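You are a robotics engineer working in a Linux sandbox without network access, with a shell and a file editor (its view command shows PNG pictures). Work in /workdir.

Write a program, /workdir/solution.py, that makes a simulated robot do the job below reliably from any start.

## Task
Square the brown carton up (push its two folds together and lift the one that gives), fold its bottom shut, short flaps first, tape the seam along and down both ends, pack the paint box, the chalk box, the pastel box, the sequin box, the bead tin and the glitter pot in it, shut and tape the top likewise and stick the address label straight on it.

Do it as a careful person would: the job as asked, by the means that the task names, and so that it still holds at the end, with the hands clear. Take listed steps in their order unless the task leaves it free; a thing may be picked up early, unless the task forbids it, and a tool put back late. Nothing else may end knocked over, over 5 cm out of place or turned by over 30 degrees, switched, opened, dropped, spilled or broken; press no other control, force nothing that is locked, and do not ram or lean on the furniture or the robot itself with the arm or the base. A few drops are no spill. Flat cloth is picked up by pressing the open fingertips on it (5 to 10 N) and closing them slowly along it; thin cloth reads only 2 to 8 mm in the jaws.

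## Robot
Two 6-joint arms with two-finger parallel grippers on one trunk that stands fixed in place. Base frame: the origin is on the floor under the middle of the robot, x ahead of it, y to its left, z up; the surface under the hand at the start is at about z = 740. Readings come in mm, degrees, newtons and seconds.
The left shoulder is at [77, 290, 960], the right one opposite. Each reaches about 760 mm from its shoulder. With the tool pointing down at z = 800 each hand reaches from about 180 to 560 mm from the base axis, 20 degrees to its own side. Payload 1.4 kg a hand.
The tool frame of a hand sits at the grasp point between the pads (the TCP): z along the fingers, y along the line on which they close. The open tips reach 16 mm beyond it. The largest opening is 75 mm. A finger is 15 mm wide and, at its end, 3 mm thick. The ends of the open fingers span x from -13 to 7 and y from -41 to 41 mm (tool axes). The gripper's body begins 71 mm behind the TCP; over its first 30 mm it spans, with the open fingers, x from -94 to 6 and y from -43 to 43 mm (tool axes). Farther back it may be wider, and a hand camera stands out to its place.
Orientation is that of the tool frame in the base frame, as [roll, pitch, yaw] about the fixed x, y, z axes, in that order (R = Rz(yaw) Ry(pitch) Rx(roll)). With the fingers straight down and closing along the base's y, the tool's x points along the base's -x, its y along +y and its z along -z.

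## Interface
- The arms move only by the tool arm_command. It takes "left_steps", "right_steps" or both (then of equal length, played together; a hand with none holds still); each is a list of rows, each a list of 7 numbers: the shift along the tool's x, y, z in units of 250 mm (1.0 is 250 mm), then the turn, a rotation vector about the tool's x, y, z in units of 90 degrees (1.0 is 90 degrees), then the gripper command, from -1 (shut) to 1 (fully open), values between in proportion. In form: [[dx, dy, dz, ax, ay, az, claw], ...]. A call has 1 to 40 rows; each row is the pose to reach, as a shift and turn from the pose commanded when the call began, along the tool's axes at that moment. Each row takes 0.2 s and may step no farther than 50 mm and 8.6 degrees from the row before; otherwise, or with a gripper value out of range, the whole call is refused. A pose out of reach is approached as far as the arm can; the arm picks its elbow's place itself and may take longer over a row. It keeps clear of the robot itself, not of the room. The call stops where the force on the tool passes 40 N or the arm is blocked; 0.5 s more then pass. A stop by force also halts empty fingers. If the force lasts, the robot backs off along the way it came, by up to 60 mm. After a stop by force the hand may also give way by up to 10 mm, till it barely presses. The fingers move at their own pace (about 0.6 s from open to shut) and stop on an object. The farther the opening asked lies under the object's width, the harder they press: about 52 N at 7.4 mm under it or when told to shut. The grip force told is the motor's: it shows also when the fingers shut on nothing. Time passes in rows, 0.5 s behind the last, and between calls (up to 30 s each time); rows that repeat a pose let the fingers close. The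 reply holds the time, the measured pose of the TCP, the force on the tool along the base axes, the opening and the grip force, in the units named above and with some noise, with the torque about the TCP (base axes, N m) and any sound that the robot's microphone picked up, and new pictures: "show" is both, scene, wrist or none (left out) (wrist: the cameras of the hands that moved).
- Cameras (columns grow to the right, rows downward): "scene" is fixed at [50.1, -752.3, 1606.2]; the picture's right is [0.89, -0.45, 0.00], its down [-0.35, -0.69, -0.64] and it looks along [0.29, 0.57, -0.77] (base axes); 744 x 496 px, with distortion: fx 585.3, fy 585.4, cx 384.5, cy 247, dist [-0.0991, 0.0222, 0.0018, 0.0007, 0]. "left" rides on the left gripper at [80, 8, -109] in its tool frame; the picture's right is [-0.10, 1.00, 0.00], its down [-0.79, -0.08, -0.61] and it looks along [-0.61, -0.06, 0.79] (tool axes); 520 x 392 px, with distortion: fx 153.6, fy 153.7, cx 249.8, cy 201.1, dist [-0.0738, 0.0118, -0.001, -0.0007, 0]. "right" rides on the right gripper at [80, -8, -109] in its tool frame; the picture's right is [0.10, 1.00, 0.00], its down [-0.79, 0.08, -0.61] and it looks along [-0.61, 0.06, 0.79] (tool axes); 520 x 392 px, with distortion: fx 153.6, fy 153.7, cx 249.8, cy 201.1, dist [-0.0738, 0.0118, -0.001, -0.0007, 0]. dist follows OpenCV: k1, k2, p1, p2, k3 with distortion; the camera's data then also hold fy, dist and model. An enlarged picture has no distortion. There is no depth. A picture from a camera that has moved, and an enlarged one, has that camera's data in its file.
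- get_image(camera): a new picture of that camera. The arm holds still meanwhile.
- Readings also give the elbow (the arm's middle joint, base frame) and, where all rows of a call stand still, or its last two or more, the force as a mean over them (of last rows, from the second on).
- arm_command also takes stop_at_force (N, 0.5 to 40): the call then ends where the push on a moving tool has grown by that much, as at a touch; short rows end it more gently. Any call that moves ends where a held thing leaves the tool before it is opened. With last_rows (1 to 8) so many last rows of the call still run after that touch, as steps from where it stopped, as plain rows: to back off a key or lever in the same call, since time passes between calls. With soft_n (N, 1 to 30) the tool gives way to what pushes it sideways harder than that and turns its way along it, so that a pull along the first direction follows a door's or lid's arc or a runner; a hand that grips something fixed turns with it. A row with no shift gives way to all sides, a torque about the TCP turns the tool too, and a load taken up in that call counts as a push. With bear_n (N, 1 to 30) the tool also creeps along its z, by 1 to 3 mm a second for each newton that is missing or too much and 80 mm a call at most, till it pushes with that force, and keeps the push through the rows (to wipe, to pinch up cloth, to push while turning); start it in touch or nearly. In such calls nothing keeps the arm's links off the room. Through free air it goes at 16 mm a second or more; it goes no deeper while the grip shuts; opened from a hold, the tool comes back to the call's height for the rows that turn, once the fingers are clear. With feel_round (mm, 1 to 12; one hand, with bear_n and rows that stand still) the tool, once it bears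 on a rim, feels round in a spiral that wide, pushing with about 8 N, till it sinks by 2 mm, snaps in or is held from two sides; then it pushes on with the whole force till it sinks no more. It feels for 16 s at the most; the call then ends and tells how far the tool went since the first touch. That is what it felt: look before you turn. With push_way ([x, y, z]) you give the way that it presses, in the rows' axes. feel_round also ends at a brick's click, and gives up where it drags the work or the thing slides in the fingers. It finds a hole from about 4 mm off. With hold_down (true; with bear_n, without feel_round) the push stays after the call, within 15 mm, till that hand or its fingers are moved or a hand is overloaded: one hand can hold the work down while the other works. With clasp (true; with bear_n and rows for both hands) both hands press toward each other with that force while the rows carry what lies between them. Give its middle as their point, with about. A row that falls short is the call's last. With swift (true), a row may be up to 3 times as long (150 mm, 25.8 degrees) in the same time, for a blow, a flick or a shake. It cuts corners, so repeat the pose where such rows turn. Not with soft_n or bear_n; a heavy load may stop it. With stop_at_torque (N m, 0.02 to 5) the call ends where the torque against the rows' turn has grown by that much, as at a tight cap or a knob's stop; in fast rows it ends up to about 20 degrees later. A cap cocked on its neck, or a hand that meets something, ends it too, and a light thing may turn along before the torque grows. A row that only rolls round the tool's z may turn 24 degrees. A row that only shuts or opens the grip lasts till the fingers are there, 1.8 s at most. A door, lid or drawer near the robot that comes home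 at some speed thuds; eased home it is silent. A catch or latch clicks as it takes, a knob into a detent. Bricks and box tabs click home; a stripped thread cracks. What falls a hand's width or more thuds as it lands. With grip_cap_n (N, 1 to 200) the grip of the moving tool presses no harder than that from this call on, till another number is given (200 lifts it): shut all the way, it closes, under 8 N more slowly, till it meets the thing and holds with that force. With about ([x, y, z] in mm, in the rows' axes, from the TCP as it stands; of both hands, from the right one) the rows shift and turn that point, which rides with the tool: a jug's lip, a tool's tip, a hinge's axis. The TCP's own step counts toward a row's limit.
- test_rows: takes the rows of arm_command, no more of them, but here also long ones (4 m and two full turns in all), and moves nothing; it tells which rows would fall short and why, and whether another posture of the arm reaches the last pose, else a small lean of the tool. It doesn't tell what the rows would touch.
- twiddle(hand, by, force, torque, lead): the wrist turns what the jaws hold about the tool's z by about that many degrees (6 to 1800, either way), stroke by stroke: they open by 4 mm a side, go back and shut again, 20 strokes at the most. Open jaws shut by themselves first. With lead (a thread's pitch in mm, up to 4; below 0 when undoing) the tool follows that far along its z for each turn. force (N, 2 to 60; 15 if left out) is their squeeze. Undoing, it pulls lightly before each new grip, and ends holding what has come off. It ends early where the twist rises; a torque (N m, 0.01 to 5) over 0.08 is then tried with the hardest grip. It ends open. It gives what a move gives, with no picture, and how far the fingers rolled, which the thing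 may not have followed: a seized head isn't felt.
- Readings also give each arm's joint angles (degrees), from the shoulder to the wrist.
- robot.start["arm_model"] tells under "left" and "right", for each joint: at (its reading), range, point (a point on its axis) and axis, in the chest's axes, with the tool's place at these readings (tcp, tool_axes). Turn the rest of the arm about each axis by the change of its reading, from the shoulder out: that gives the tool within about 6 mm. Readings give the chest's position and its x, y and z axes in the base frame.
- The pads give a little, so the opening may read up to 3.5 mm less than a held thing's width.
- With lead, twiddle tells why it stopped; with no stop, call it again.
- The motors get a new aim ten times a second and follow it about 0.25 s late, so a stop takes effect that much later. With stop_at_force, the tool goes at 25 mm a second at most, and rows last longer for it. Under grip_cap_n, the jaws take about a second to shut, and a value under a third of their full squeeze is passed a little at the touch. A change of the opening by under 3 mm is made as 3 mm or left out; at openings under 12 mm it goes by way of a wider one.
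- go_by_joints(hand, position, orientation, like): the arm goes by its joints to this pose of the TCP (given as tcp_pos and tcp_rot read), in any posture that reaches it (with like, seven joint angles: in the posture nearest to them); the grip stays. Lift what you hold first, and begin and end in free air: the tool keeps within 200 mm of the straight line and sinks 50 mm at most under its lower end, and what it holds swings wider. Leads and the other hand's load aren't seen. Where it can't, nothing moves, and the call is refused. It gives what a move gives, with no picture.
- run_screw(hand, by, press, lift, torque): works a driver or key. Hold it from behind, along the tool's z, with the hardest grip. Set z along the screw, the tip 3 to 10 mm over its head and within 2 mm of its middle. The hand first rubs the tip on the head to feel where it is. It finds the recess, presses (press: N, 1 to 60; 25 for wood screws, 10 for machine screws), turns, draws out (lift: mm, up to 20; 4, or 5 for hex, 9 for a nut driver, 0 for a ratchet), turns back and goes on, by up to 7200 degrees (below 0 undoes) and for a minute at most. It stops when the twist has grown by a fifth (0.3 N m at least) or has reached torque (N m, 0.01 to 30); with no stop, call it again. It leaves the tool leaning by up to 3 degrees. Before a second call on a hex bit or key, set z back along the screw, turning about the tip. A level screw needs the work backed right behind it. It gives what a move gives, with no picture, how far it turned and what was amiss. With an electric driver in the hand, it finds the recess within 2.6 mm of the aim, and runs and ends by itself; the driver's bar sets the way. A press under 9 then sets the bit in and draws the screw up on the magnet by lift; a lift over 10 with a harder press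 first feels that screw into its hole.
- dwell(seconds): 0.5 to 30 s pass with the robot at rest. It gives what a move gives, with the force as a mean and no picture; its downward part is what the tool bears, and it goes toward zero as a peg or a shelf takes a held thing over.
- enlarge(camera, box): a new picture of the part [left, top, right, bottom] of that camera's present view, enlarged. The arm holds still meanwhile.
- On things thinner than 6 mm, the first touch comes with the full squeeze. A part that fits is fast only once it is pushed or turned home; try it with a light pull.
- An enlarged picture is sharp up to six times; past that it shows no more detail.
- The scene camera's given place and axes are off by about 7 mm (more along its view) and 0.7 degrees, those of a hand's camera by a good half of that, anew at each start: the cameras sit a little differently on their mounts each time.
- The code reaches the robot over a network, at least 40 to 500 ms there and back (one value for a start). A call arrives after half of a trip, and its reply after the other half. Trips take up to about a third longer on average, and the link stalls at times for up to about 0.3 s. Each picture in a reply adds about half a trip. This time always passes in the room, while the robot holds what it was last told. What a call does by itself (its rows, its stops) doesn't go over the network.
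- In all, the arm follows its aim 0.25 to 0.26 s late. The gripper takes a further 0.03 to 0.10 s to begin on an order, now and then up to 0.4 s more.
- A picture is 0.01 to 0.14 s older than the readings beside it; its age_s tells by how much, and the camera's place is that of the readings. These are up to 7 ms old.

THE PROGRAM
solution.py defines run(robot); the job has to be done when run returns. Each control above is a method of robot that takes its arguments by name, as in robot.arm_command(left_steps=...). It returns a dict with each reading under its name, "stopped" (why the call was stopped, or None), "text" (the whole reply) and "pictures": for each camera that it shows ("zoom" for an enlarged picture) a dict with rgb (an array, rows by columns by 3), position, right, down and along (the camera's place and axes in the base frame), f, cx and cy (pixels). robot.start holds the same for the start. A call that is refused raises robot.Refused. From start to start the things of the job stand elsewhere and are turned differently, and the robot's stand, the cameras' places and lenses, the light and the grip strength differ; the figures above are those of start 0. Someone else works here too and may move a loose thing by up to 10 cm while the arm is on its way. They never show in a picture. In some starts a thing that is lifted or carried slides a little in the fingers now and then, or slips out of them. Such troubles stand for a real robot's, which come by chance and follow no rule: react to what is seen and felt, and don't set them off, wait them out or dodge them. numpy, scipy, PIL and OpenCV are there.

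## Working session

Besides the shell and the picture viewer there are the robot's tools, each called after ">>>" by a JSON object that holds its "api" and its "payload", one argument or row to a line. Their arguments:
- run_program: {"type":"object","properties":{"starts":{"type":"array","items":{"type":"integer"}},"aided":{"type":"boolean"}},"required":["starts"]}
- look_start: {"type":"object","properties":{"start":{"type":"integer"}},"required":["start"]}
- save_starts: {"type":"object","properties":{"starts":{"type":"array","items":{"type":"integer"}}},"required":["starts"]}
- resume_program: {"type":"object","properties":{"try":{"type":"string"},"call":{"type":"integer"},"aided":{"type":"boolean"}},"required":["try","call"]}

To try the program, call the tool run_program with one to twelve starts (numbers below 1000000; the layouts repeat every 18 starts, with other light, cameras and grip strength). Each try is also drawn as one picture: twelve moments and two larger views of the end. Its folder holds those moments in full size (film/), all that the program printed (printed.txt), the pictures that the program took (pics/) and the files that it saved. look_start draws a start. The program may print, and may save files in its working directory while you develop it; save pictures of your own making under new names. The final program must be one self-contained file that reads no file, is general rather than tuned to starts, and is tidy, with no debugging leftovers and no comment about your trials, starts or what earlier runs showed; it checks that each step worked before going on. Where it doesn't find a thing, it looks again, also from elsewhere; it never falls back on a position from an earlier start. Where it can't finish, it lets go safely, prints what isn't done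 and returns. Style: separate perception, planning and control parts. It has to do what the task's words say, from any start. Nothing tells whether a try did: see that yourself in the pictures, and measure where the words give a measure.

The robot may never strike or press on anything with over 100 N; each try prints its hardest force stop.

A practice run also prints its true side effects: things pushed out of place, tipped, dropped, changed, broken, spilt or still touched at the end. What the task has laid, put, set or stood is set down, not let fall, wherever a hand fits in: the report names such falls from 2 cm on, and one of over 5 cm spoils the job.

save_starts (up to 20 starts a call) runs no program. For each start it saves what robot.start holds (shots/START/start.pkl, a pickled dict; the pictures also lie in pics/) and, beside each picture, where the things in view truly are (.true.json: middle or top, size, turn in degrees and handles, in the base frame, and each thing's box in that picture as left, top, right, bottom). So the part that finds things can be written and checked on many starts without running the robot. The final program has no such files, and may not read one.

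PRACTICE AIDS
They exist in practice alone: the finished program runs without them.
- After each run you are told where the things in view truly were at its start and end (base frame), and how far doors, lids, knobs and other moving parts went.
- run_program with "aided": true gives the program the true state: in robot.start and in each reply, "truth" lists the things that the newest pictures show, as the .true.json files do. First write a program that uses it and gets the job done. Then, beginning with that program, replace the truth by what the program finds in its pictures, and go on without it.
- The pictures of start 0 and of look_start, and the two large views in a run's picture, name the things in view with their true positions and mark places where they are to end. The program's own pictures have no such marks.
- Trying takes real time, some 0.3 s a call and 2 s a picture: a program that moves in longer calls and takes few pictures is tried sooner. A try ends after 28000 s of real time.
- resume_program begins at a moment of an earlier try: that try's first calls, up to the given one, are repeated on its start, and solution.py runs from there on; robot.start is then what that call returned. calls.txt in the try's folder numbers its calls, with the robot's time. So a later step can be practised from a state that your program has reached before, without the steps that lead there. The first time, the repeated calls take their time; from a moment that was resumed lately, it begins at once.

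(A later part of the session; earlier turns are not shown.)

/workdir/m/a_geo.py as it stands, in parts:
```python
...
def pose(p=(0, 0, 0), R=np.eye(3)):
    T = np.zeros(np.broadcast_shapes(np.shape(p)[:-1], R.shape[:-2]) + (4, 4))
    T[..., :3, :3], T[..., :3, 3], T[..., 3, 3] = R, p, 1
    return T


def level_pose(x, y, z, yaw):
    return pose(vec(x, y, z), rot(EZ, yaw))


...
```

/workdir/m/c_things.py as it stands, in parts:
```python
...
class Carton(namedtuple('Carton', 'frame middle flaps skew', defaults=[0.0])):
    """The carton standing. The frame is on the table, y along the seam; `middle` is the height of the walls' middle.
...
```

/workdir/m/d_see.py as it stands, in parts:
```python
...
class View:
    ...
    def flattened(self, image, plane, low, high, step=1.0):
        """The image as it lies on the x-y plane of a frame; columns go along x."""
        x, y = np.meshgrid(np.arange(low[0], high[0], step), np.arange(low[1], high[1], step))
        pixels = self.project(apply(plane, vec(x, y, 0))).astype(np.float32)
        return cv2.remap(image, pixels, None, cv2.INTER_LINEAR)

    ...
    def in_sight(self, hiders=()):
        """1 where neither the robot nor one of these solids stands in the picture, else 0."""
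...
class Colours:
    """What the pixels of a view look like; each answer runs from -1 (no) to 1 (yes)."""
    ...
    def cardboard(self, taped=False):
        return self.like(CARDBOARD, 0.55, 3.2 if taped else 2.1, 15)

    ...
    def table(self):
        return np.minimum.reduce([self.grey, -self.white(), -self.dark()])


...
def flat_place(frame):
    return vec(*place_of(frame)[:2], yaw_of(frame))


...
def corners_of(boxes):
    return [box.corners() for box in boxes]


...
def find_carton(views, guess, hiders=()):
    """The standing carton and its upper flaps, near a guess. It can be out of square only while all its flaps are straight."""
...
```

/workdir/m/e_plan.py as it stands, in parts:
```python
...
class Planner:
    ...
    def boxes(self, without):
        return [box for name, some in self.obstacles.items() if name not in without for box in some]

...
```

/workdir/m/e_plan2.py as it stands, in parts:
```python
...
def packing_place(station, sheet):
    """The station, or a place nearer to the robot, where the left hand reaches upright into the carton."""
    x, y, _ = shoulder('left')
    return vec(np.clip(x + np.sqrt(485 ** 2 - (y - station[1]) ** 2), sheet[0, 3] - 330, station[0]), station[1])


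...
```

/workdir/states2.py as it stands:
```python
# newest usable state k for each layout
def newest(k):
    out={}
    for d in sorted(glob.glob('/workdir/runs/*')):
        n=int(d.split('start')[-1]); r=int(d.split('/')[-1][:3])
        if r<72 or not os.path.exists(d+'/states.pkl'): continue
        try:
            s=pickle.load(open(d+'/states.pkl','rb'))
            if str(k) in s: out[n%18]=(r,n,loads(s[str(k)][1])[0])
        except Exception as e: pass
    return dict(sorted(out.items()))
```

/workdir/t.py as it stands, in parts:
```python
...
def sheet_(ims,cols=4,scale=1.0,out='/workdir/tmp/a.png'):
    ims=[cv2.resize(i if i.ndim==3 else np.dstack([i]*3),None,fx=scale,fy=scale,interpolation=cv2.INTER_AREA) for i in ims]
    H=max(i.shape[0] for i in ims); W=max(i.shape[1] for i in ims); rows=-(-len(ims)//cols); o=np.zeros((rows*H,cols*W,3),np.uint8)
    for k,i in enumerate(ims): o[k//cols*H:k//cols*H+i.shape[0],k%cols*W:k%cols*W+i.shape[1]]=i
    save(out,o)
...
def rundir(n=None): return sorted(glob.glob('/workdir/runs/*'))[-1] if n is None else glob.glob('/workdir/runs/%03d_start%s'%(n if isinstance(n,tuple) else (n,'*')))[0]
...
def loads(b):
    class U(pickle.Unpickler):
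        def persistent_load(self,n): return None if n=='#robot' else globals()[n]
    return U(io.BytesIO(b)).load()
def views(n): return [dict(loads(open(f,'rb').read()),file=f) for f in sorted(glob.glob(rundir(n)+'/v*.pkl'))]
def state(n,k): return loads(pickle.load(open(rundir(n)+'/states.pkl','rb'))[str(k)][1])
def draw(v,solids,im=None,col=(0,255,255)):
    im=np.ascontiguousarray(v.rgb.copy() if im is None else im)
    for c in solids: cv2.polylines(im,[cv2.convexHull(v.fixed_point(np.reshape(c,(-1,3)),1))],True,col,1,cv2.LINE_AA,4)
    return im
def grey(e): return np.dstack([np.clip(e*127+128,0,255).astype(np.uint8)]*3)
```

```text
Trying to tape the bottom: the tape gun was not found
Trying to tape the bottom: the tape gun was not found
Trying to tape the bottom: the tape gun was not found
Trying to tape the bottom: the tape gun was not found

start 63: the program ran to its end; ended at 1690 s after 746 calls; force stops 0; side effects: none; picture: runs/091_start63/film.png
truly, at the start (base frame, mm): brown carton middle [398.0, -30.0, 742.0], turned -90.0 degrees; paint box middle [517.0, 277.0, 754.0], turned 116.0 degrees; brown carton inside top [353.0, -30.0, 828.0], turned -90.0 degrees; chalk box middle [270.0, 192.0, 751.0], turned -172.0 degrees; pastel box middle [258.0, 305.0, 750.0], turned 17.0 degrees; sequin box middle [610.0, 275.0, 752.0], turned 21.0 degrees; bead tin middle [583.0, 175.0, 752.0], turned 49.0 degrees; glitter pot middle [414.0, 323.0, 756.0], turned 107.0 degrees; address label middle [653.0, -460.0, 815.0], turned -90.0 degrees; wooden gift tray middle [299.0, 530.0, 755.0], turned -90.0 degrees; brown carton front bottom flap middle [304.0, -30.0, 742.0], turned to 0.0 degrees (shut 90.0, open 0.0); brown carton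 left bottom flap middle [308.0, 5.0, 749.0], turned to 0.0 degrees (shut 90.0, open 0.0); brown carton left wall middle [398.0, 5.0, 749.0], turned to 2.0 degrees (shut 90.0, open 0.0); brown carton back bottom flap middle [304.0, -200.0, 752.0], turned to 0.0 degrees (shut 90.0, open 0.0); brown carton back wall middle [398.0, -200.0, 752.0], turned to 178.0 degrees (shut 90.0, open 0.0); round tape measure middle [344.0, 708.0, 752.0], turned 90.0 degrees
truly, at the end (base frame, mm): brown carton middle [503.0, -94.0, 792.0], turned -114.0 degrees; paint box middle [451.0, -79.0, 761.0], turned -118.0 degrees; brown carton inside top [424.0, -60.0, 748.0], turned -114.0 degrees; chalk box middle [389.0, -47.0, 758.0], turned -117.0 degrees; pastel box middle [391.0, -48.0, 779.0], turned 63.0 degrees; bead tin middle [450.0, -75.0, 811.0], turned 62.0 degrees; glitter pot middle [391.0, -52.0, 805.0], turned -102.0 degrees; address label middle [457.0, -76.0, 845.0], turned -23.0 degrees; red tape gun middle [396.0, -460.0, 769.0], turned 10.0 degrees; wooden gift tray middle [299.0, 530.0, 755.0], turned -90.0 degrees; brown carton right top flap middle [391.0, -133.0, 839.0], turned to 90.0 degrees (shut 90.0, open 0.0); brown carton right wall middle [374.0, -173.0, 792.0], turned to 88.9 degrees (shut 90.0, open 0.0); brown carton back top flap middle [382.0, -45.0, 843.0], turned to 89.9 degrees (shut 90.0, open 0.0); brown carton front top flap middle [464.0, -77.0, 843.0], turned to 90.3 degrees (shut 90.0, open 0.0)
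truly, parts that move: brown carton front bottom flap turns from 90 (shut) to 0 (open) degrees: 0 at the start, -0.1 to 90.3 on the way, 90 at the end; brown carton left bottom flap turns from 90 (shut) to 0 (open) degrees: 0 at the start, 0 to 145 on the way, 89.7 at the end; brown carton left wall turns from 90 (shut) to 0 (open) degrees: 2 at the start, 2 to 106.3 on the way, 88.9 at the end; brown carton back bottom flap turns from 90 (shut) to 0 (open) degrees: 0 at the start, 0 to 90.3 on the way, 90 at the end; brown carton back wall turns from 90 (shut) to 0 (open) degrees: 178 at the start, 45 to 178 on the way, 91.1 at the end; brown carton right bottom flap turns from 90 (shut) to 0 (open) degrees: -0 at the start, -0 to 147.1 on the way, 89.7 at the end; brown carton right wall turns from 90 (shut) to 0 (open) degrees: 2 at the start, 2 to 135 on the way, 88.9 at the end; brown carton back top flap turns from 90 (shut) to 0 (open) degrees: 0 at the start, 0 to 90.3 on the way, 89.9 at the end

start 64: the program ran to its end; ended at 1710 s after 747 calls; force stops 0; side effects: none; picture: runs/091_start64/film.png
truly, at the start (base frame, mm): brown carton middle [398.0, 20.0, 742.0], turned -90.0 degrees; paint box middle [433.0, 220.0, 754.0], turned -3.0 degrees; brown carton inside top [353.0, 20.0, 828.0], turned -90.0 degrees; chalk box middle [358.0, 409.0, 751.0], turned 3.0 degrees; pastel box middle [310.0, 254.0, 750.0], turned 59.0 degrees; sequin box middle [439.0, 323.0, 752.0], turned -130.0 degrees; bead tin middle [565.0, 347.0, 752.0], turned 28.0 degrees; glitter pot middle [623.0, 232.0, 756.0], turned 4.0 degrees; address label middle [653.0, -410.0, 815.0], turned -90.0 degrees; brown carton back bottom flap middle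 [304.0, -150.0, 752.0], turned to 0.0 degrees (shut 90.0, open 0.0); brown carton front bottom flap middle [304.0, 20.0, 742.0], turned to 0.0 degrees (shut 90.0, open 0.0); brown carton left bottom flap middle [308.0, 55.0, 749.0], turned to 0.0 degrees (shut 90.0, open 0.0); brown carton right bottom flap middle [308.0, -185.0, 745.0], turned to -0.0 degrees (shut 90.0, open 0.0); brown carton back wall middle [398.0, -150.0, 752.0], turned to 178.0 degrees (shut 90.0, open 0.0); brown carton left wall middle [398.0, 55.0, 749.0], turned to 2.0 degrees (shut 90.0, open 0.0); brown carton right wall middle [398.0, -185.0, 745.0], turned to 2.0 degrees (shut 90.0, open 0.0)
truly, at the end (base frame, mm): brown carton middle [505.0, -74.0, 792.0], turned -114.0 degrees; paint box middle [454.0, -57.0, 761.0], turned -115.0 degrees; brown carton inside top [425.0, -39.0, 748.0], turned -114.0 degrees; chalk box middle [388.0, -30.0, 758.0], turned 64.0 degrees; pastel box middle [389.0, -29.0, 779.0], turned 67.0 degrees; sequin box middle [454.0, -57.0, 787.0], turned 66.0 degrees; bead tin middle [453.0, -56.0, 811.0], turned 163.0 degrees; glitter pot middle [391.0, -33.0, 805.0], turned -44.0 degrees; address label middle [458.0, -59.0, 845.0], turned -23.0 degrees; red tape gun middle [397.0, -408.0, 769.0], turned 10.0 degrees; brown carton right top flap middle [391.0, -113.0, 838.0], turned to 91.1 degrees (shut 90.0, open 0.0); brown carton right wall middle [375.0, -154.0, 792.0], turned to 87.7 degrees (shut 90.0, open 0.0); wooden gift tray middle [300.0, 580.0, 755.0], turned -90.0 degrees; brown carton back top flap middle [382.0, -27.0, 843.0], turned to 89.9 degrees (shut 90.0, open 0.0); brown carton front top flap middle [465.0, -56.0, 843.0], turned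 to 90.3 degrees (shut 90.0, open 0.0)
truly, parts that move: brown carton back bottom flap turns from 90 (shut) to 0 (open) degrees: 0 at the start, -0.6 to 90.3 on the way, 90 at the end; brown carton front bottom flap turns from 90 (shut) to 0 (open) degrees: 0 at the start, -0.8 to 90.3 on the way, 90 at the end; brown carton left bottom flap turns from 90 (shut) to 0 (open) degrees: 0 at the start, 0 to 146.1 on the way, 89.7 at the end; brown carton right bottom flap turns from 90 (shut) to 0 (open) degrees: -0 at the start, -0 to 146.7 on the way, 89.7 at the end; brown carton back wall turns from 90 (shut) to 0 (open) degrees: 178 at the start, 45 to 178 on the way, 92.3 at the end; brown carton left wall turns from 90 (shut) to 0 (open) degrees: 2 at the start, 2 to 103.2 on the way, 87.7 at the end; brown carton right wall turns from 90 (shut) to 0 (open) degrees: 2 at the start, 2 to 135 on the way, 87.7 at the end; brown carton back top flap turns from 90 (shut) to 0 (open) degrees: 0 at the start, 0 to 90.3 on the way, 89.9 at the end

start 65: the program ran to its end; ended at 1551 s after 684 calls; force stops 0; side effects: order carton back bottom is still touched; order gun is still touched; picture: runs/091_start65/film.png
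truly, at the start (base frame, mm): paint box middle [390.0, 239.0, 754.0], turned -169.0 degrees; brown carton inside top [306.0, 24.0, 828.0], turned -88.0 degrees; chalk box middle [229.0, 241.0, 751.0], turned 13.0 degrees; pastel box middle [320.0, 364.0, 750.0], turned 74.0 degrees; sequin box middle [483.0, 455.0, 752.0], turned 138.0 degrees; bead tin middle [483.0, 326.0, 752.0], turned 76.0 degrees; glitter pot middle [541.0, 254.0, 756.0], turned 174.0 degrees; address label middle [603.0, -360.0, 815.0], turned -90.0 degrees; brown carton front bottom flap middle [256.0, 23.0, 742.0], turned to 0.0 degrees (shut 90.0, open 0.0); brown carton left bottom flap middle [259.0, 58.0, 749.0], turned to 0.0 degrees (shut 90.0, open 0.0); brown carton left wall middle [349.0, 60.0, 749.0], turned to 2.0 degrees (shut 90.0, open 0.0); brown carton back bottom flap middle [261.0, -147.0, 752.0], turned to 0.0 degrees (shut 90.0, open 0.0); brown carton back wall middle [355.0, -144.0, 752.0], turned to 178.0 degrees (shut 90.0, open 0.0); brown carton right bottom flap middle [266.0, -182.0, 745.0], turned to -0.0 degrees (shut 90.0, open 0.0); brown carton right wall middle [356.0, -180.0, 745.0], turned to 2.0 degrees (shut 90.0, open 0.0); brown carton front top flap middle [444.0, 28.0, 742.0], turned to 0.0 degrees (shut 90.0, open 0.0)
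truly, at the end (base frame, mm): brown carton middle [282.0, -164.0, 876.0], turned -38.0 degrees; paint box middle [390.0, 239.0, 754.0], turned -169.0 degrees; brown carton inside top [335.0, -96.0, 921.0], turned -38.0 degrees; chalk box middle [229.0, 241.0, 751.0], turned 13.0 degrees; pastel box middle [320.0, 364.0, 750.0], turned 74.0 degrees; sequin box middle [483.0, 455.0, 752.0], turned 138.0 degrees; bead tin middle [483.0, 326.0, 752.0], turned 76.0 degrees; glitter pot middle [541.0, 254.0, 756.0], turned 174.0 degrees; address label middle [603.0, -360.0, 815.0], turned -90.0 degrees; brown carton left bottom flap middle [275.0, -50.0, 923.0], turned to 90.1 degrees (shut 90.0, open 0.0); red tape gun middle [189.0, 20.0, 1069.0], turned -40.0 degrees; brown carton left wall middle [241.0, -22.0, 876.0], turned to 88.1 degrees (shut 90.0, open 0.0); brown carton back bottom flap middle [366.0, -65.0, 927.0], turned to 90.3 degrees (shut 90.0, open 0.0); brown carton back wall middle [393.0, -31.0, 876.0], turned to 91.9 degrees (shut 90.0, open 0.0); brown carton front bottom flap middle [308.0, -130.0, 927.0], turned to 90.3 degrees (shut 90.0, open 0.0); brown carton left top flap middle [242.0, -23.0, 786.0], turned to 0.5 degrees (shut 90.0, open 0.0)
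truly, parts that move: brown carton front bottom flap turns from 90 (shut) to 0 (open) degrees: 0 at the start, -1.8 to 90.3 on the way, 90.3 at the end; brown carton left bottom flap turns from 90 (shut) to 0 (open) degrees: 0 at the start, 0 to 144.1 on the way, 90.1 at the end; brown carton left wall turns from 90 (shut) to 0 (open) degrees: 2 at the start, 2 to 102.7 on the way, 88.1 at the end; brown carton back bottom flap turns from 90 (shut) to 0 (open) degrees: 0 at the start, -1.7 to 90.3 on the way, 90.3 at the end; brown carton back wall turns from 90 (shut) to 0 (open) degrees: 178 at the start, 45 to 178 on the way, 91.9 at the end; brown carton right bottom flap turns from 90 (shut) to 0 (open) degrees: -0 at the start, -0 to 145.3 on the way, 90.3 at the end; brown carton right wall turns from 90 (shut) to 0 (open) degrees: 2 at the start, 2 to 135 on the way, 88.1 at the end; brown carton front top flap turns from 90 (shut) to 0 (open) degrees: 0 at the start, -0.1 to 1 on the way, -0.1 at the end
Trying to tape the bottom: a move was stopped: out of reach
Trying to tape the bottom: a move was stopped: out of reach
Trying to tape the bottom: a move was stopped: out of reach
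Trying to tape the bottom: a move was stopped: out of reach
Trying to tape the bottom: a move was stopped: out of reach
Trying to tape the bottom: a move was stopped: out of reach

start 67: the program ran to its end; ended at 1953 s after 857 calls; force stops 1, the hardest at 40 N; side effects: none; picture: runs/091_start67/film.png
truly, at the start (base frame, mm): brown carton middle [297.0, -35.0, 742.0], turned -83.0 degrees; paint box middle [571.0, 250.0, 754.0], turned 89.0 degrees; brown carton inside top [253.0, -40.0, 828.0], turned -83.0 degrees; chalk box middle [205.0, 190.0, 751.0], turned -68.0 degrees; pastel box middle [222.0, 298.0, 750.0], turned 24.0 degrees; sequin box middle [498.0, 208.0, 752.0], turned -178.0 degrees; bead tin middle [422.0, 286.0, 752.0], turned 13.0 degrees; glitter pot middle [413.0, 191.0, 756.0], turned -7.0 degrees; address label middle [602.0, -434.0, 815.0], turned -56.0 degrees; brown carton left wall middle [293.0, 0.0, 749.0], turned to 2.0 degrees (shut 90.0, open 0.0); brown carton left bottom flap middle [204.0, -11.0, 749.0], turned to 0.0 degrees (shut 90.0, open 0.0); brown carton front bottom flap middle [204.0, -46.0, 742.0], turned to 0.0 degrees (shut 90.0, open 0.0); brown carton left top flap middle [382.0, 11.0, 749.0], turned to 0.0 degrees (shut 90.0, open 0.0); brown carton front top flap middle [390.0, -24.0, 742.0], turned to 0.0 degrees (shut 90.0, open 0.0); brown carton back wall middle [317.0, -204.0, 752.0], turned to 178.0 degrees (shut 90.0, open 0.0); brown carton back bottom flap middle [224.0, -215.0, 752.0], turned to 0.0 degrees (shut 90.0, open 0.0)
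truly, at the end (base frame, mm): brown carton middle [463.0, -91.0, 792.0], turned -113.0 degrees; paint box middle [414.0, -79.0, 761.0], turned -115.0 degrees; brown carton inside top [383.0, -58.0, 748.0], turned -113.0 degrees; chalk box middle [347.0, -49.0, 758.0], turned 66.0 degrees; pastel box middle [347.0, -50.0, 779.0], turned 66.0 degrees; sequin box middle [416.0, -76.0, 787.0], turned 67.0 degrees; bead tin middle [412.0, -75.0, 811.0], turned 16.0 degrees; glitter pot middle [350.0, -48.0, 805.0], turned -31.0 degrees; address label middle [602.0, -434.0, 815.0], turned -56.0 degrees; label feeder middle [623.0, -419.0, 777.0], turned -56.0 degrees; red tape gun middle [341.0, -438.0, 769.0], turned 12.0 degrees; carton leaflet middle [626.0, -84.0, 873.0], turned -90.0 degrees; brown carton right top flap middle [350.0, -133.0, 839.0], turned to 90.3 degrees (shut 90.0, open 0.0); brown carton front top flap middle [423.0, -75.0, 843.0], turned to 90.3 degrees (shut 90.0, open 0.0); brown carton right wall middle [335.0, -174.0, 792.0], turned to 87.8 degrees (shut 90.0, open 0.0); brown carton front bottom flap middle [423.0, -75.0, 742.0], turned to 90.0 degrees (shut 90.0, open 0.0)
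truly, parts that move: brown carton left wall turns from 90 (shut) to 0 (open) degrees: 2 at the start, 2 to 106.9 on the way, 87.8 at the end; brown carton left bottom flap turns from 90 (shut) to 0 (open) degrees: 0 at the start, 0 to 144.6 on the way, 89.7 at the end; brown carton front bottom flap turns from 90 (shut) to 0 (open) degrees: 0 at the start, -5 to 90.3 on the way, 90 at the end; brown carton left top flap turns from 90 (shut) to 0 (open) degrees: 0 at the start, 0 to 144.8 on the way, 90 at the end; brown carton front top flap turns from 90 (shut) to 0 (open) degrees: 0 at the start, -1.5 to 90.3 on the way, 90.3 at the end; brown carton back wall turns from 90 (shut) to 0 (open) degrees: 178 at the start, 45 to 178 on the way, 92.2 at the end; brown carton back bottom flap turns from 90 (shut) to 0 (open) degrees: 0 at the start, -5.3 to 90.3 on the way, 90 at the end; brown carton back top flap turns from 90 (shut) to 0 (open) degrees: 0 at the start, -1 to 90.3 on the way, 90.1 at the end
Trying to square the carton up: a move was stopped: stopped in row 3 (left hand): the force on the tool passed its limit at 40 N (the readings are from after the stop); the commanded pose is now the measured one
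Trying to stick the label on: the label was not found
Trying to stick the label on: the label was not found
Trying to stick the label on: the label was not found
Trying to stick the label on: the label was not found
Trying to stick the label on: the label was not found
Trying to stick the label on: the label was not found

start 68: the program ran to its end; ended at 1273 s after 573 calls; force stops 0; side effects: none; picture: runs/091_start68/film.png
truly, at the start (base frame, mm): brown carton middle [348.0, -80.0, 742.0], turned -90.0 degrees; paint box middle [408.0, 126.0, 754.0], turned 124.0 degrees; brown carton inside top [303.0, -80.0, 828.0], turned -90.0 degrees; chalk box middle [222.0, 117.0, 751.0], turned -20.0 degrees; pastel box middle [289.0, 243.0, 750.0], turned -47.0 degrees; sequin box middle [556.0, 249.0, 752.0], turned -107.0 degrees; bead tin middle [531.0, 148.0, 752.0], turned 17.0 degrees; glitter pot middle [480.0, 271.0, 756.0], turned -25.0 degrees; address label middle [603.0, -510.0, 815.0], turned -90.0 degrees; wooden gift tray middle [250.0, 480.0, 755.0], turned -90.0 degrees; needle case middle [351.0, 658.0, 763.0], turned 90.0 degrees; round tape measure middle [294.0, 658.0, 752.0], turned 90.0 degrees; button pot middle [410.0, 658.0, 763.0], turned 90.0 degrees; brown carton front bottom flap middle [254.0, -80.0, 742.0], turned to 0.0 degrees (shut 90.0, open 0.0); brown carton left bottom flap middle [258.0, -45.0, 749.0], turned to 0.0 degrees (shut 90.0, open 0.0); brown carton back bottom flap middle [254.0, -250.0, 752.0], turned to 0.0 degrees (shut 90.0, open 0.0)
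truly, at the end (base frame, mm): brown carton middle [399.0, -151.0, 792.0], turned -118.0 degrees; paint box middle [353.0, -125.0, 761.0], turned 59.0 degrees; brown carton inside top [322.0, -109.0, 748.0], turned -118.0 degrees; chalk box middle [373.0, 369.0, 773.0], turned -20.0 degrees; pastel box middle [289.0, 243.0, 750.0], turned -47.0 degrees; sequin box middle [556.0, 249.0, 752.0], turned -107.0 degrees; bead tin middle [531.0, 148.0, 752.0], turned 17.0 degrees; glitter pot middle [480.0, 271.0, 756.0], turned -25.0 degrees; address label middle [603.0, -510.0, 815.0], turned -90.0 degrees; brown carton right top flap middle [264.0, -218.0, 882.0], turned to 0.0 degrees (shut 90.0, open 0.0); brown carton back top flap middle [245.0, -71.0, 886.0], turned to 0.8 degrees (shut 90.0, open 0.0); brown carton front top flap middle [398.0, -150.0, 886.0], turned to 0.8 degrees (shut 90.0, open 0.0); brown carton right wall middle [263.0, -218.0, 792.0], turned to 89.0 degrees (shut 90.0, open 0.0); brown carton back wall middle [244.0, -70.0, 792.0], turned to 91.0 degrees (shut 90.0, open 0.0); brown carton left top flap middle [379.0, -4.0, 882.0], turned to 0.8 degrees (shut 90.0, open 0.0); brown carton right bottom flap middle [283.0, -179.0, 746.0], turned to 89.9 degrees (shut 90.0, open 0.0)
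truly, parts that move: brown carton front bottom flap turns from 90 (shut) to 0 (open) degrees: 0 at the start, -0.1 to 90.3 on the way, 90.1 at the end; brown carton left bottom flap turns from 90 (shut) to 0 (open) degrees: 0 at the start, 0 to 146.4 on the way, 89.9 at the end; brown carton back bottom flap turns from 90 (shut) to 0 (open) degrees: 0 at the start, 0 to 90.3 on the way, 90.1 at the end; brown carton left wall turns from 90 (shut) to 0 (open) degrees: 2 at the start, 2 to 106.4 on the way, 89 at the end; brown carton back wall turns from 90 (shut) to 0 (open) degrees: 178 at the start, 45 to 178 on the way, 91 at the end; brown carton front top flap turns from 90 (shut) to 0 (open) degrees: 0 at the start, 0 to 3 on the way, 0.8 at the end; brown carton left top flap turns from 90 (shut) to 0 (open) degrees: 0 at the start, 0 to 3 on the way, 0.8 at the end; brown carton back top flap turns from 90 (shut) to 0 (open) degrees: 0 at the start, -1.1 to 1.3 on the way, 0.8 at the end
Trying to pack the chalk box: the chalk box was not seen well
Trying to pack the chalk box: the chalk box was not found
Trying to pack the chalk box: the chalk box was not found
Trying to pack the chalk box: the chalk box was not found
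Trying to pack the chalk box: the chalk box was not found
Trying to pack the chalk box: the chalk box was not seen well

start 70: the program ran to its end; ended at 1219 s after 499 calls; force stops 0; side effects: none; picture: runs/091_start70/film.png
truly, at the start (base frame, mm): brown carton middle [397.0, 12.0, 742.0], turned -98.0 degrees; paint box middle [418.0, 191.0, 754.0], turned -6.0 degrees; brown carton inside top [352.0, 18.0, 828.0], turned -98.0 degrees; chalk box middle [451.0, 357.0, 751.0], turned 171.0 degrees; pastel box middle [329.0, 294.0, 750.0], turned -166.0 degrees; sequin box middle [528.0, 240.0, 752.0], turned -170.0 degrees; bead tin middle [557.0, 329.0, 752.0], turned 28.0 degrees; glitter pot middle [644.0, 314.0, 756.0], turned -148.0 degrees; address label middle [730.0, -405.0, 815.0], turned -105.0 degrees; brown carton front bottom flap middle [304.0, 24.0, 742.0], turned to 0.0 degrees (shut 90.0, open 0.0); brown carton back bottom flap middle [281.0, -144.0, 752.0], turned to 0.0 degrees (shut 90.0, open 0.0); brown carton left bottom flap middle [312.0, 58.0, 749.0], turned to 0.0 degrees (shut 90.0, open 0.0); brown carton back wall middle [374.0, -157.0, 752.0], turned to 178.0 degrees (shut 90.0, open 0.0); brown carton left wall middle [401.0, 46.0, 749.0], turned to 2.0 degrees (shut 90.0, open 0.0); wooden gift tray middle [350.0, 580.0, 755.0], turned -90.0 degrees; brown carton front top flap middle [490.0, -1.0, 742.0], turned to 0.0 degrees (shut 90.0, open 0.0)
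truly, at the end (base frame, mm): brown carton middle [503.0, -87.0, 792.0], turned -118.0 degrees; paint box middle [418.0, 191.0, 754.0], turned -6.0 degrees; brown carton inside top [426.0, -46.0, 748.0], turned -118.0 degrees; chalk box middle [451.0, 357.0, 751.0], turned 171.0 degrees; pastel box middle [329.0, 294.0, 750.0], turned -166.0 degrees; sequin box middle [528.0, 240.0, 752.0], turned -170.0 degrees; bead tin middle [557.0, 329.0, 752.0], turned 28.0 degrees; glitter pot middle [644.0, 314.0, 756.0], turned -148.0 degrees; address label middle [730.0, -405.0, 815.0], turned -105.0 degrees; brown carton right top flap middle [368.0, -155.0, 882.0], turned to 0.0 degrees (shut 90.0, open 0.0); brown carton back top flap middle [352.0, -9.0, 886.0], turned to 5.2 degrees (shut 90.0, open 0.0); brown carton front top flap middle [503.0, -88.0, 886.0], turned to -0.1 degrees (shut 90.0, open 0.0); brown carton left top flap middle [483.0, 60.0, 882.0], turned to 0.1 degrees (shut 90.0, open 0.0); brown carton right wall middle [368.0, -155.0, 792.0], turned to 89.2 degrees (shut 90.0, open 0.0); brown carton back wall middle [349.0, -7.0, 793.0], turned to 90.8 degrees (shut 90.0, open 0.0); brown carton right bottom flap middle [388.0, -116.0, 746.0], turned to 89.8 degrees (shut 90.0, open 0.0)
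truly, parts that move: brown carton front bottom flap turns from 90 (shut) to 0 (open) degrees: 0 at the start, -0.2 to 90.3 on the way, 90.2 at the end; brown carton back bottom flap turns from 90 (shut) to 0 (open) degrees: 0 at the start, 0 to 90.3 on the way, 89.9 at the end; brown carton left bottom flap turns from 90 (shut) to 0 (open) degrees: 0 at the start, 0 to 143.2 on the way, 89.8 at the end; brown carton back wall turns from 90 (shut) to 0 (open) degrees: 178 at the start, 45 to 178 on the way, 90.8 at the end; brown carton left wall turns from 90 (shut) to 0 (open) degrees: 2 at the start, 2 to 103.8 on the way, 89.2 at the end; brown carton front top flap turns from 90 (shut) to 0 (open) degrees: 0 at the start, -0.1 to 1.3 on the way, -0.1 at the end; brown carton left top flap turns from 90 (shut) to 0 (open) degrees: 0 at the start, 0 to 0.3 on the way, 0.1 at the end; brown carton back top flap turns from 90 (shut) to 0 (open) degrees: 0 at the start, 0 to 17.3 on the way, 5.2 at the end
Trying to turn the carton over: the carton could not be set right
Trying to turn the carton over: a move was stopped: stopped in row 16 (right hand): the arm was blocked; the commanded pose is now the measured one
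Trying to turn the carton over: the left arm has no room to clasp the carton
Trying to turn the carton over: the left arm has no room to clasp the carton
Trying to turn the carton over: the left arm has no room to clasp the carton
Trying to turn the carton over: the left arm has no room to clasp the carton
```

```bash
cd /workdir
F(){ grep -v "fit" runs/091_start$1/dev.txt | cut -c1-170 | sed 's/ F \[.*o / o/'; }; F 61 | awk '/== 7/{p=1} p' | head -32; echo; F 70 | awk '/== 7/{p=1} p' | grep -v "mv" | head -20
```

```text
== 7 turn the carton over  call 336 t 787 real 961
  mv 337 l [ 287.   11. 1080.] err [0. 0. 1.] 1d o0.0
  mv 339 r [ 314. -174. 1078.] err [3. 1. 0.] 0d o0.0
  SEE 340 carton [ 427.9 -101.1   46.8] [90. 94. 89. 95.] sk 0 | T90 mid [ 430.5 -102.   876. ] yaw 46.5 bb:90 fb:90 lb:90 lw:88 rb:90
  mv 341 l [522.  -3. 901.] err [ 0. -1.  3.] 0d o0.0
  mv 342 r [ 335. -202.  901.] err [ 1. -1.  2.] 1d o0.0
  mv 343 l [506. -19. 844.] err [1. 1. 6.] 1d o0.0
  mv 343 r [ 349. -183.  840.] err [-2. -1.  1.] 0d o0.0
  mv 344 l [487. -35. 836.] err [-0.  3. -2.] 1d o0.0
  mv 344 r [ 369. -168.  841.] err [ 0. -4.  3.] 1d o0.0
  mv 346 l [458. -14. 857.] err [6. 3. 1.] 1d o0.0
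  mv 346 r [ 398. -183.  853.] err [-0. -0. -3.] 1d o0.0
  mv 347 l [456. -15. 828.] err [ 4.  3. -0.] 1d o0.0
  mv 347 r [ 393. -182.  823.] err [-5.  1. -5.] 2d o0.0
  mv 348 l [465.  29. 883.] err [-2. -1. -5.] 1d o0.0
  mv 348 r [ 382. -229.  888.] err [-0.  1. -1.] 1d o0.0
  mv 349 l [ 316.    6. 1079.] err [ 2. -0. -3.] 0d o0.0
  mv 351 r [ 295. -170. 1077.] err [-0.  0.  2.] 0d o0.0
  SEE 352 carton [ 419.5 -101.7   70.5] [0. 0. 0. 0.] sk 0 | T90 mid [ 421.5 -101.   792. ] yaw -108.7 bt:1 fb:90 ft:-0 lb:90 lt:1 lw:88 rb:90 rt:-0
  mv 353 r [ 391. -181.  967.] err [-1.  1.  2.] 0d o44.1
  mv 354 r [ 391. -181.  907.] err [-1.  1.  3.] 0d o44.1
  mv 355 r [ 391. -182.  906.] err [-1.  0.  2.] 0d o2.4
  mv 356 r [ 452. -138.  907.] err [3. 0. 3.] 1d o2.4
  mv 357 r [ 452. -138.  907.] err [3. 0. 3.] 1d o2.4
  mv 358 r [ 452. -138.  907.] err [4. 0. 3.] 1d o44.1
  mv 359 r [ 449. -139.  966.] err [ 0. -1.  2.] 0d o44.1
  mv 360 r [ 448. -139.  966.] err [-0. -1.  1.] 0d o0.0
  mv 361 l [ 300.   22. 1078.] err [ 1. -0. -1.] 0d o0.0
  mv 363 r [ 290. -196. 1073.] err [ 2. -1.  0.] 1d o0.0
  SEE 364 carton [334.5 -94.4 -48.1] [  0.   0. -22.   0.] sk -0 | T90 mid [379.  -93.5 792. ] yaw -27.9 bt:1 fb:90 ft:1 lt:1 lw:88 rt:-0
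  mv 365 l [ 293.  390. 1061.] err [ 3. -0.  1.] 0d o0.0
  mv 366 r [277. -32. 965.] err [-2. -2.  1.] 1d o43.8

== 7 turn the carton over  call 371 t 891 real 1057
  SEE 375 carton [428.7 -41.4  45. ] [91. 95. 90. 96.] sk 0 | T90 mid [430. -40. 876.] yaw 45.0 bb:90 fb:90 ft:1 lb:90 lw:89 rb:90
  SEE 387 carton [422.9 -38.7  76.1] [ 0.  0.  0. 14.] sk 0 | T90 mid [423. -38. 792.] yaw -104.3 bt:1 fb:90 ft:-0 lt:0 lw:89 rb:90 rt:0
  SEE 400 carton [426.4 -42.8 -28.2] [ 0. 14.  0.  0.] sk -0 | T90 mid [430.5 -42.  792. ] yaw -28.7 bb:90 bt:1 ft:-0 lt:0 lw:89 rt:0
  SEE 412 carton [426.3 -45.7 -27. ] [ 0. 15.  0.  0.] sk 0 | T90 bb:90 bt:1 ft:-0 lt:0 rb:90 rt:0
  SEE 424 carton [427.4 -47.2 -27. ] [ 0. 18.  0.  0.] sk 0 | T90 bb:90 bt:0 ft:-0 lt:0 rb:90 rt:0
  SEE 436 carton [425.3 -49.3 -27. ] [ 0. 18.  0.  0.] sk 0 | T90 mid [428.5 -49.5 792. ] yaw -27.1 bt:3 ft:-0 lt:0 lw:89 rt:0
  SEE 448 carton [421.1 -49.3 -27.8] [ 0. 19.  0.  0.] sk 0 | T90 mid [424.5 -48.  792. ] yaw -27.6 bt:4 ft:-0 lt:0 lw:89 rt:0
  TROUBLE 456 Trouble('the carton could not be set right') 3 ['attempt:2131', 'turn_over:2277', 'turn_to:2304']
  ! 463 arm_command stopped in row 16 (right hand): the arm was blocked; the commanded pose is now the measured one
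  TROUBLE 463 Trouble('a move was stopped: stopped in row 16 (right hand): the arm was blocked; the commanded pose is now the measured one') 10 ['attempt:2131', 'turn_ove
  SEE 475 carton [422.6 -47.2 -28.5] [ 0. 19.  0.  0.] sk -0 | T90 mid [425.5 -47.5 792. ] yaw -28.1 bt:5 ft:-0 lt:0 lw:89 rb:90 rt:0
  TROUBLE 475 Trouble('the left arm has no room to clasp the carton') 5 ['attempt:2131', 'turn_over:2275', 'carry:2230', 'plan_clasp:1343', 'solve:1128']
  SEE 483 carton [422.5 -47.3 -28.2] [ 0. 20.  0.  0.] sk -0 | T90 mid [425.5 -47.5 792. ] yaw -28.1 bt:5 ft:-0 lt:0 lw:89 rb:90 rt:0
  TROUBLE 483 Trouble('the left arm has no room to clasp the carton') 5 ['attempt:2131', 'turn_over:2275', 'carry:2230', 'plan_clasp:1343', 'solve:1128']
  SEE 491 carton [421.3 -47.1 -28. ] [ 0. 21.  0.  0.] sk 0 | T90 mid [425.5 -47.5 792. ] yaw -28.1 bt:5 ft:-0 lt:0 lw:89 rt:0
  TROUBLE 491 Trouble('the left arm has no room to clasp the carton') 5 ['attempt:2131', 'turn_over:2275', 'carry:2230', 'plan_clasp:1343', 'solve:1128']
  SEE 499 carton [421.3 -47.9 -28.2] [ 0. 24.  0.  0.] sk 0 | T90 mid [425.5 -47.5 792. ] yaw -28.1 bb:90 bt:5 ft:-0 lt:0 lw:89 rb:90 rt:0
  TROUBLE 499 Trouble('the left arm has no room to clasp the carton') 5 ['attempt:2131', 'turn_over:2275', 'carry:2230', 'plan_clasp:1343', 'solve:1128']
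== end call 499 t 1218 real 1405 views 96
```

```bash
cd /workdir && F(){ grep -v "fit" runs/091_start$1/dev.txt | cut -c1-150 | sed 's/ F \[.*o / o/'; }; F 70 | awk '/SEE 400/{p=1} p' | head -10; grep "fit" runs/091_start61/dev.txt | tail -8 | head -4; ./py - <<'E'
from t import *
ims=[]
j=state((91,61),7)[0]
print(j.station, j.sheet[0,3], packing_place(j.station,j.sheet))
j2=state((91,70),7)[0]
print(j2.station, j2.sheet[0,3], packing_place(j2.station,j2.sheet))
for run,ns,c in (((91,61),(362,364),Carton(level_pose(379,-93.5,TABLE,-27.9),ON_BOTTOM,np.zeros(4))),):
    V=[loads(open(rundir(run)+f'/v{n:03d}.pkl','rb').read())['view'] for n in ns]
    f=find_carton(V,c); print(flat_place(f.value.frame),f.value.flaps,f[1:])
    for v in V:
        ims+= [draw(v,corners_of(c.boxes())), grey(Colours(v).cardboard())]
sheet_(ims,4,0.7)
E
```

```text
  SEE 400 carton [426.4 -42.8 -28.2] [ 0. 14.  0.  0.] sk -0 | T90 mid [430.5 -42.  792. ] yaw -28.7 bb:90 bt:1 ft:-0 lt:0 lw:89 rt:0
  mv 401 r [365. -10. 964.] err [ 0. -1.  1.] 1d o43.5
  mv 402 r [364. -10. 903.] err [-1. -1. -0.] 0d o43.5
  mv 403 r [366.  -9. 905.] err [1. 0. 2.] 1d o2.6
  mv 404 r [353. -10. 905.] err [10. -2.  2.] 2d o2.6
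  mv 405 r [353. -10. 905.] err [10. -2.  2.] 2d o2.6
  mv 406 r [348. -11. 901.] err [ 4. -3. -2.] 1d o44.1
  mv 407 r [346. -11. 959.] err [ 3. -3. -4.] 1d o44.1
  mv 408 r [346. -11. 960.] err [ 3. -3. -3.] 1d o0.0
  mv 409 l [ 297.   65. 1081.] err [ 1.  1. -0.] 0d o0.0
     fit [ 428. -101.   47.   90.   94.   89.   95.    0.] 0.94 0.97
     fit [ 419. -102.   70.    3.   -0.    5.   10.    7.] 0.94 0.98
     fit [334. -94. -48.  -5.  12. -22. -12.  -4.] 0.72 0.96
     fit [377. -93. -28.  11.   6.   6.   1.   4.] 0.95 0.98
[ 425. -100.] 702.2648429965095 [ 372.3 -100. ]
[425. -40.] 622.7278438878614 [405.9 -40. ]
[334.  -94.2 -48.4] [  0.    0.  -22.6   0. ] (0.7188324951667152, 0.9688530303383475)
```

View /workdir/tmp/a.png

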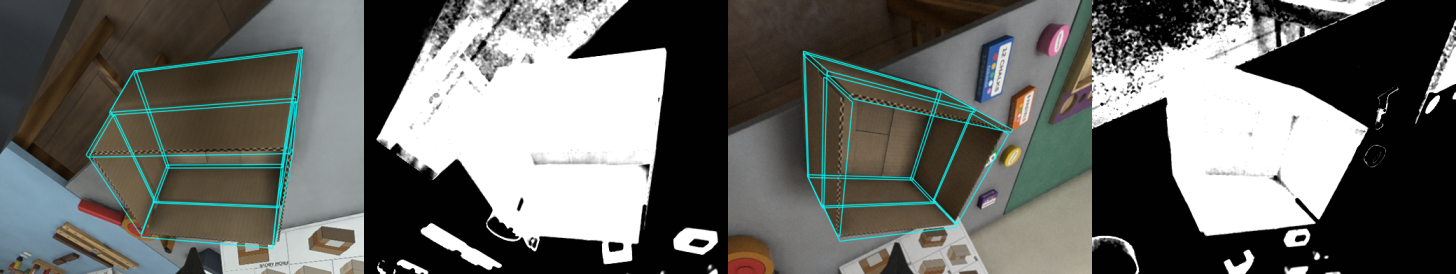

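```bash
cd /workdir && sed -n 28,122p m/d_see.py; ./py - <<'E'
from t import *
exec(open('states2.py').read())
o=[]
for L,(r,n,j) in newest(2).items():
    vs=[d['view'] for d in views((r,n)) if d['tag']=='1']
    if not vs: continue
    s=0;c=0
    for v in vs:
        a=v.flattened(Colours(v).table().astype(np.float32),pose(TABLE*EZ),(60,-550),(400,400),4); b=v.flattened(v.in_sight().astype(np.float32),pose(TABLE*EZ),(60,-550),(400,400),4)
        s=s+((a>0)*(b>.9)).sum(0); c=c+(b>.9).sum(0)
    p=s/np.maximum(c,1); k=np.argmax(np.convolve(p,[1,1,1,-1,-1,-1],'same')[3:-3])+3
    o.append((L,60+4*k,round(j.sheet[0,3]),round(j.sheet[0,3]-60-4*k)))
print(o)
E
```

```text
class View:
    """An enlarged picture with its camera's true pose. `screens` are balls around the robot's parts that may hide things."""

    def __init__(self, picture, hand, lens, calibration, screens):
        self.rgb, self.matrix, self.hand = np.asarray(picture['rgb'], np.uint8), camera_matrix(picture), hand
        self.mount, self.white, self.screens = lens.mount, lens.white, screens
        self.q = inverse(hand, camera_pose(picture) @ inv(lens.mount))[0]
        self.sag = Calibration.sag(hand, self.q)
        self.pose = calibration.tool(hand, self.q, self.sag) @ calibration.mounts[hand] @ self.mount

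    def project(self, points, camera=None):
        camera = self.pose if camera is None else camera
        local = (points - place_of(camera)) @ camera[:3, :3]
        return local[..., :2] / np.maximum(local[..., 2:], 5) * self.matrix.diagonal()[:2] + self.matrix[:2, 2]

    def on_plane(self, pixels, plane, camera=None):
        """Where the rays of these pixels meet the x-y plane of a frame."""
        camera = self.pose if camera is None else camera
        xy = (np.asarray(pixels, float) - self.matrix[:2, 2]) / self.matrix.diagonal()[:2]
        rays, normal = rotate(camera, vec(xy[..., 0], xy[..., 1], 1)), plane[:3, 2]
        return place_of(camera) + rays * ((place_of(plane) - place_of(camera)) @ normal / (rays @ normal))[..., None]

    def flattened(self, image, plane, low, high, step=1.0):
        """The image as it lies on the x-y plane of a frame; columns go along x."""
        x, y = np.meshgrid(np.arange(low[0], high[0], step), np.arange(low[1], high[1], step))
        pixels = self.project(apply(plane, vec(x, y, 0))).astype(np.float32)
        return cv2.remap(image, pixels, None, cv2.INTER_LINEAR)

    def paint(self, canvas, solids, value, scale=1.0):
        """Fills the outlines of convex solids, each given by its corners."""
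        for corners in solids:
            fill(canvas, self.fixed_point(corners, scale), value)
        return canvas

    def fixed_point(self, points, scale):
        return np.clip(((self.project(points) + 0.5) * scale - 0.5) * 16, -1e5, 1e5).round().astype(np.int32)

    def in_sight(self, hiders=()):
        """1 where neither the robot nor one of these solids stands in the picture, else 0."""
        plate = apply_each(TRUNK_BOXES[0].frame, LATTICE * (TRUNK_BOXES[0].half + 4))
        local = apply_each(inv(self.pose), plate)
        balls = [centre + radius * BALL for centres, radii in self.screens for centre, radius in zip(centres, radii + 2)]
        ahead = [solid for solid in balls + list(hiders) if (apply_each(inv(self.pose), solid)[:, 2] > 5).all()]
        ahead += [part for part in [plate[local[:, 2] > 0.2 * norm(local)]] if len(part)]
        return self.paint(np.ones(self.rgb.shape[:2], np.float32), ahead, 0)


LATTICE = np.array(list(itertools.product(np.linspace(-1, 1, 13), np.linspace(-1, 1, 35), (-1, 1))))
BALL = unit(np.array([p for p in itertools.product((-1, 0, 1), repeat=3) if any(p)], float))


def fill(canvas, pixels, value):
    cv2.fillConvexPoly(canvas, cv2.convexHull(pixels), value, shift=4)


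def blurred(image, sigma):
    return cv2.GaussianBlur(image, (0, 0), sigma)


class Evidence:
    """A picture's say on where a thing is: above 0 in pixels that look like it, below in those that do not."""

    def __init__(self, view, image, hiders=(), scale=0.5):
        self.view, self.scale, seen = view, scale, view.in_sight(hiders)
        self.image, self.seen = (cv2.resize(layer, None, fx=scale, fy=scale, interpolation=cv2.INTER_AREA)
                                 for layer in (image.astype(np.float32) * seen, seen))

    def area(self, solids):
        """The pixels that one shape would cover in a picture without borders."""
        pixels = [self.view.fixed_point(corners[0], 0.25) for corners in solids]
        low = np.concatenate(pixels).min(0)
        canvas = np.zeros(np.minimum((np.concatenate(pixels).max(0) - low)[::-1] // 16 + 2, 1500), np.uint8)
        for outline in pixels:
            fill(canvas, outline - low, 1)
        return 16.0 * np.count_nonzero(canvas)

    def sums(self, solids, image=None):
        """The evidence within each of a stack of shapes; a shape is a list of convex solids."""
        image = (self.image if image is None else image).ravel()
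        pixels = [self.view.fixed_point(corners, self.scale) for corners in solids]
        canvas, sums = np.zeros_like(self.image), []
        for shape in zip(*pixels):
            canvas.fill(0)
            for outline in shape:
                fill(canvas, outline, 1)
            sums.append(canvas.ravel() @ image)
        return np.array(sums) / self.scale ** 2


def covering(evidences, shape):
    """The merit of parameters: the evidence that their shape covers."""
    def merit(tried):
        solids = shape(tried)
        return sum(e.sums(solids) for e in evidences)
    return merit
[(0, np.int64(156), 539, 383), (1, np.int64(200), 584, 384), (2, np.int64(196), 589, 393), (3, np.int64(244), 624, 380), (4, np.int64(244), 639, 395), (5, np.int64(200), 567, 367), (6, np.int64(196), 599, 403), (7, np.int64(292), 702, 410), (8, np.int64(296), 692, 396), (9, np.int64(196), 595, 399), (10, np.int64(200), 597, 397), (11, np.int64(160), 545, 385), (12, np.int64(244), 634, 390), (13, np.int64(148), 531, 383), (14, np.int64(160), 547, 387), (15, np.int64(248), 608, 360), (16, np.int64(248), 623, 375), (17, np.int64(248), 628, 380)]
```

```bash
cd /workdir && F(){ grep -v "fit" runs/091_start$1/dev.txt | cut -c1-150 | sed 's/ F \[.*o / o/'; }; F 62 | grep -n "SEE.*gun\|==\|TROUB" | head -14; F 62 | awk '/SEE.*gun/{c++} c==2' | head -14; echo ---65;  F 65 | grep  "==\|TROUB\|  !\|grip" | sed -n 7,14p | cut -c1-200; grep "  !" runs/091_start65/dev.txt | head -3
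```

```text
1:== 0 calibrate  call 0 t 0 real 0
21:== 1 find the things  call 38 t 73 real 89
27:  SEE 46 gun [ 644.2 -332.1   22. ] err [-1.   4.8  2. ]
33:== 2 square the carton up  call 54 t 104 real 147
38:  SEE 60 gun [ 643.3 -337.    21.3] err [-1.9  1.6  1.3]
151:== 3 stand it bottom up  call 142 t 326 real 386
170:== 4 fold the short bottom flaps  call 157 t 370 real 448
219:== 5 fold the long bottom flaps  call 188 t 442 real 547
277:== 6 tape the bottom  call 236 t 552 real 687
297:  TROUBLE 262 Trouble('the tape gun was not found') 7 ['attempt:2131', 'tape:2514', 'fetch_gun:2441', 'reach_gun:2382', 'g:2732', 'see_gun:2036', 'see
321:  TROUBLE 292 Trouble('the tape gun was not found') 7 ['attempt:2131', 'tape:2514', 'fetch_gun:2441', 'reach_gun:2382', 'g:2732', 'see_gun:2036', 'see
345:  TROUBLE 322 Trouble('the tape gun was not found') 7 ['attempt:2131', 'tape:2514', 'fetch_gun:2441', 'reach_gun:2382', 'g:2732', 'see_gun:2036', 'see
369:  TROUBLE 352 Trouble('the tape gun was not found') 7 ['attempt:2131', 'tape:2514', 'fetch_gun:2441', 'reach_gun:2382', 'g:2732', 'see_gun:2036', 'see
393:  TROUBLE 382 Trouble('the tape gun was not found') 7 ['attempt:2131', 'tape:2514', 'fetch_gun:2441', 'reach_gun:2382', 'g:2732', 'see_gun:2036', 'see
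  SEE 60 gun [ 643.3 -337.    21.3] err [-1.9  1.6  1.3]
  mv 61 r [ 457. -374.  823.] err [-0.  1.  2.] 0d o52.1
  mv 63 r [ 458. -375.  754.] err [0. 1. 3.] 0d o52.1
  mv 64 r [ 458. -375.  753.] err [-0.  1.  2.] 0d o21.8
  mv 65 r [ 457. -375.  836.] err [-1.  2. -5.] 1d o21.8
  mv 66 r [ 258. -326.  820.] err [-1. -1. -1.] 1d o21.8
  mv 67 r [ 260. -327.  765.] err [ 0. -1.  1.] 0d o21.8
  mv 68 r [ 259. -328.  749.] err [-1. -3. -0.] 1d o21.8
  ! 69 arm_command heard: thud, thud
  mv 69 r [ 259. -328.  748.] err [-0. -3. -1.] 1d o51.7
  mv 70 r [ 258. -329.  820.] err [-2. -3. -1.] 1d o51.7
  mv 71 r [ 259. -327.  821.] err [-1. -1. -0.] 0d o0.0
  mv 72 l [397.  80. 997.] err [-3.  1. -1.] 0d o0.0
  mv 74 r [ 397.  -85. 1016.] err [-0.  1.  1.] 1d o0.0
---65
== 6 tape the bottom  call 252 t 584 real 689
   grip [-192.    -2.     3.4  180. ] [-192.7    3.     4.9  180. ]
   grip [-192.7    3.     4.9  180. ] [-193.5    4.7    4.4  180. ]
   grip [-193.5    4.7    4.4  180. ] [-193.7    5.8    4.   180. ]
   grip [-193.7    5.8    4.   180. ] [-193.3    5.7    3.7  180. ]
  ! 311 arm_command right hand out of reach, approached as far as the arm can: row 1 (row 1: the arm would meet the robot's body; short by 5.0 mm and 
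  TROUBLE 311 Trouble('a move was stopped: out of reach') 5 ['attempt:2131', 'tape:2532', 'roll:2491', 'hmove:2782', 'move:1858']
  ! 317 arm_command heard: snap
  ! 311 arm_command right hand out of reach, approached as far as the arm can: row 1 (row 1: the arm would meet the robot's body; short by 5.0 mm and 0.0 degrees)
  ! 317 arm_command heard: snap
  ! 386 arm_command right hand out of reach, approached as far as the arm can: row 1 (row 1: the arm would meet the robot's body; short by 3.0 mm and 0.0 degrees)
```

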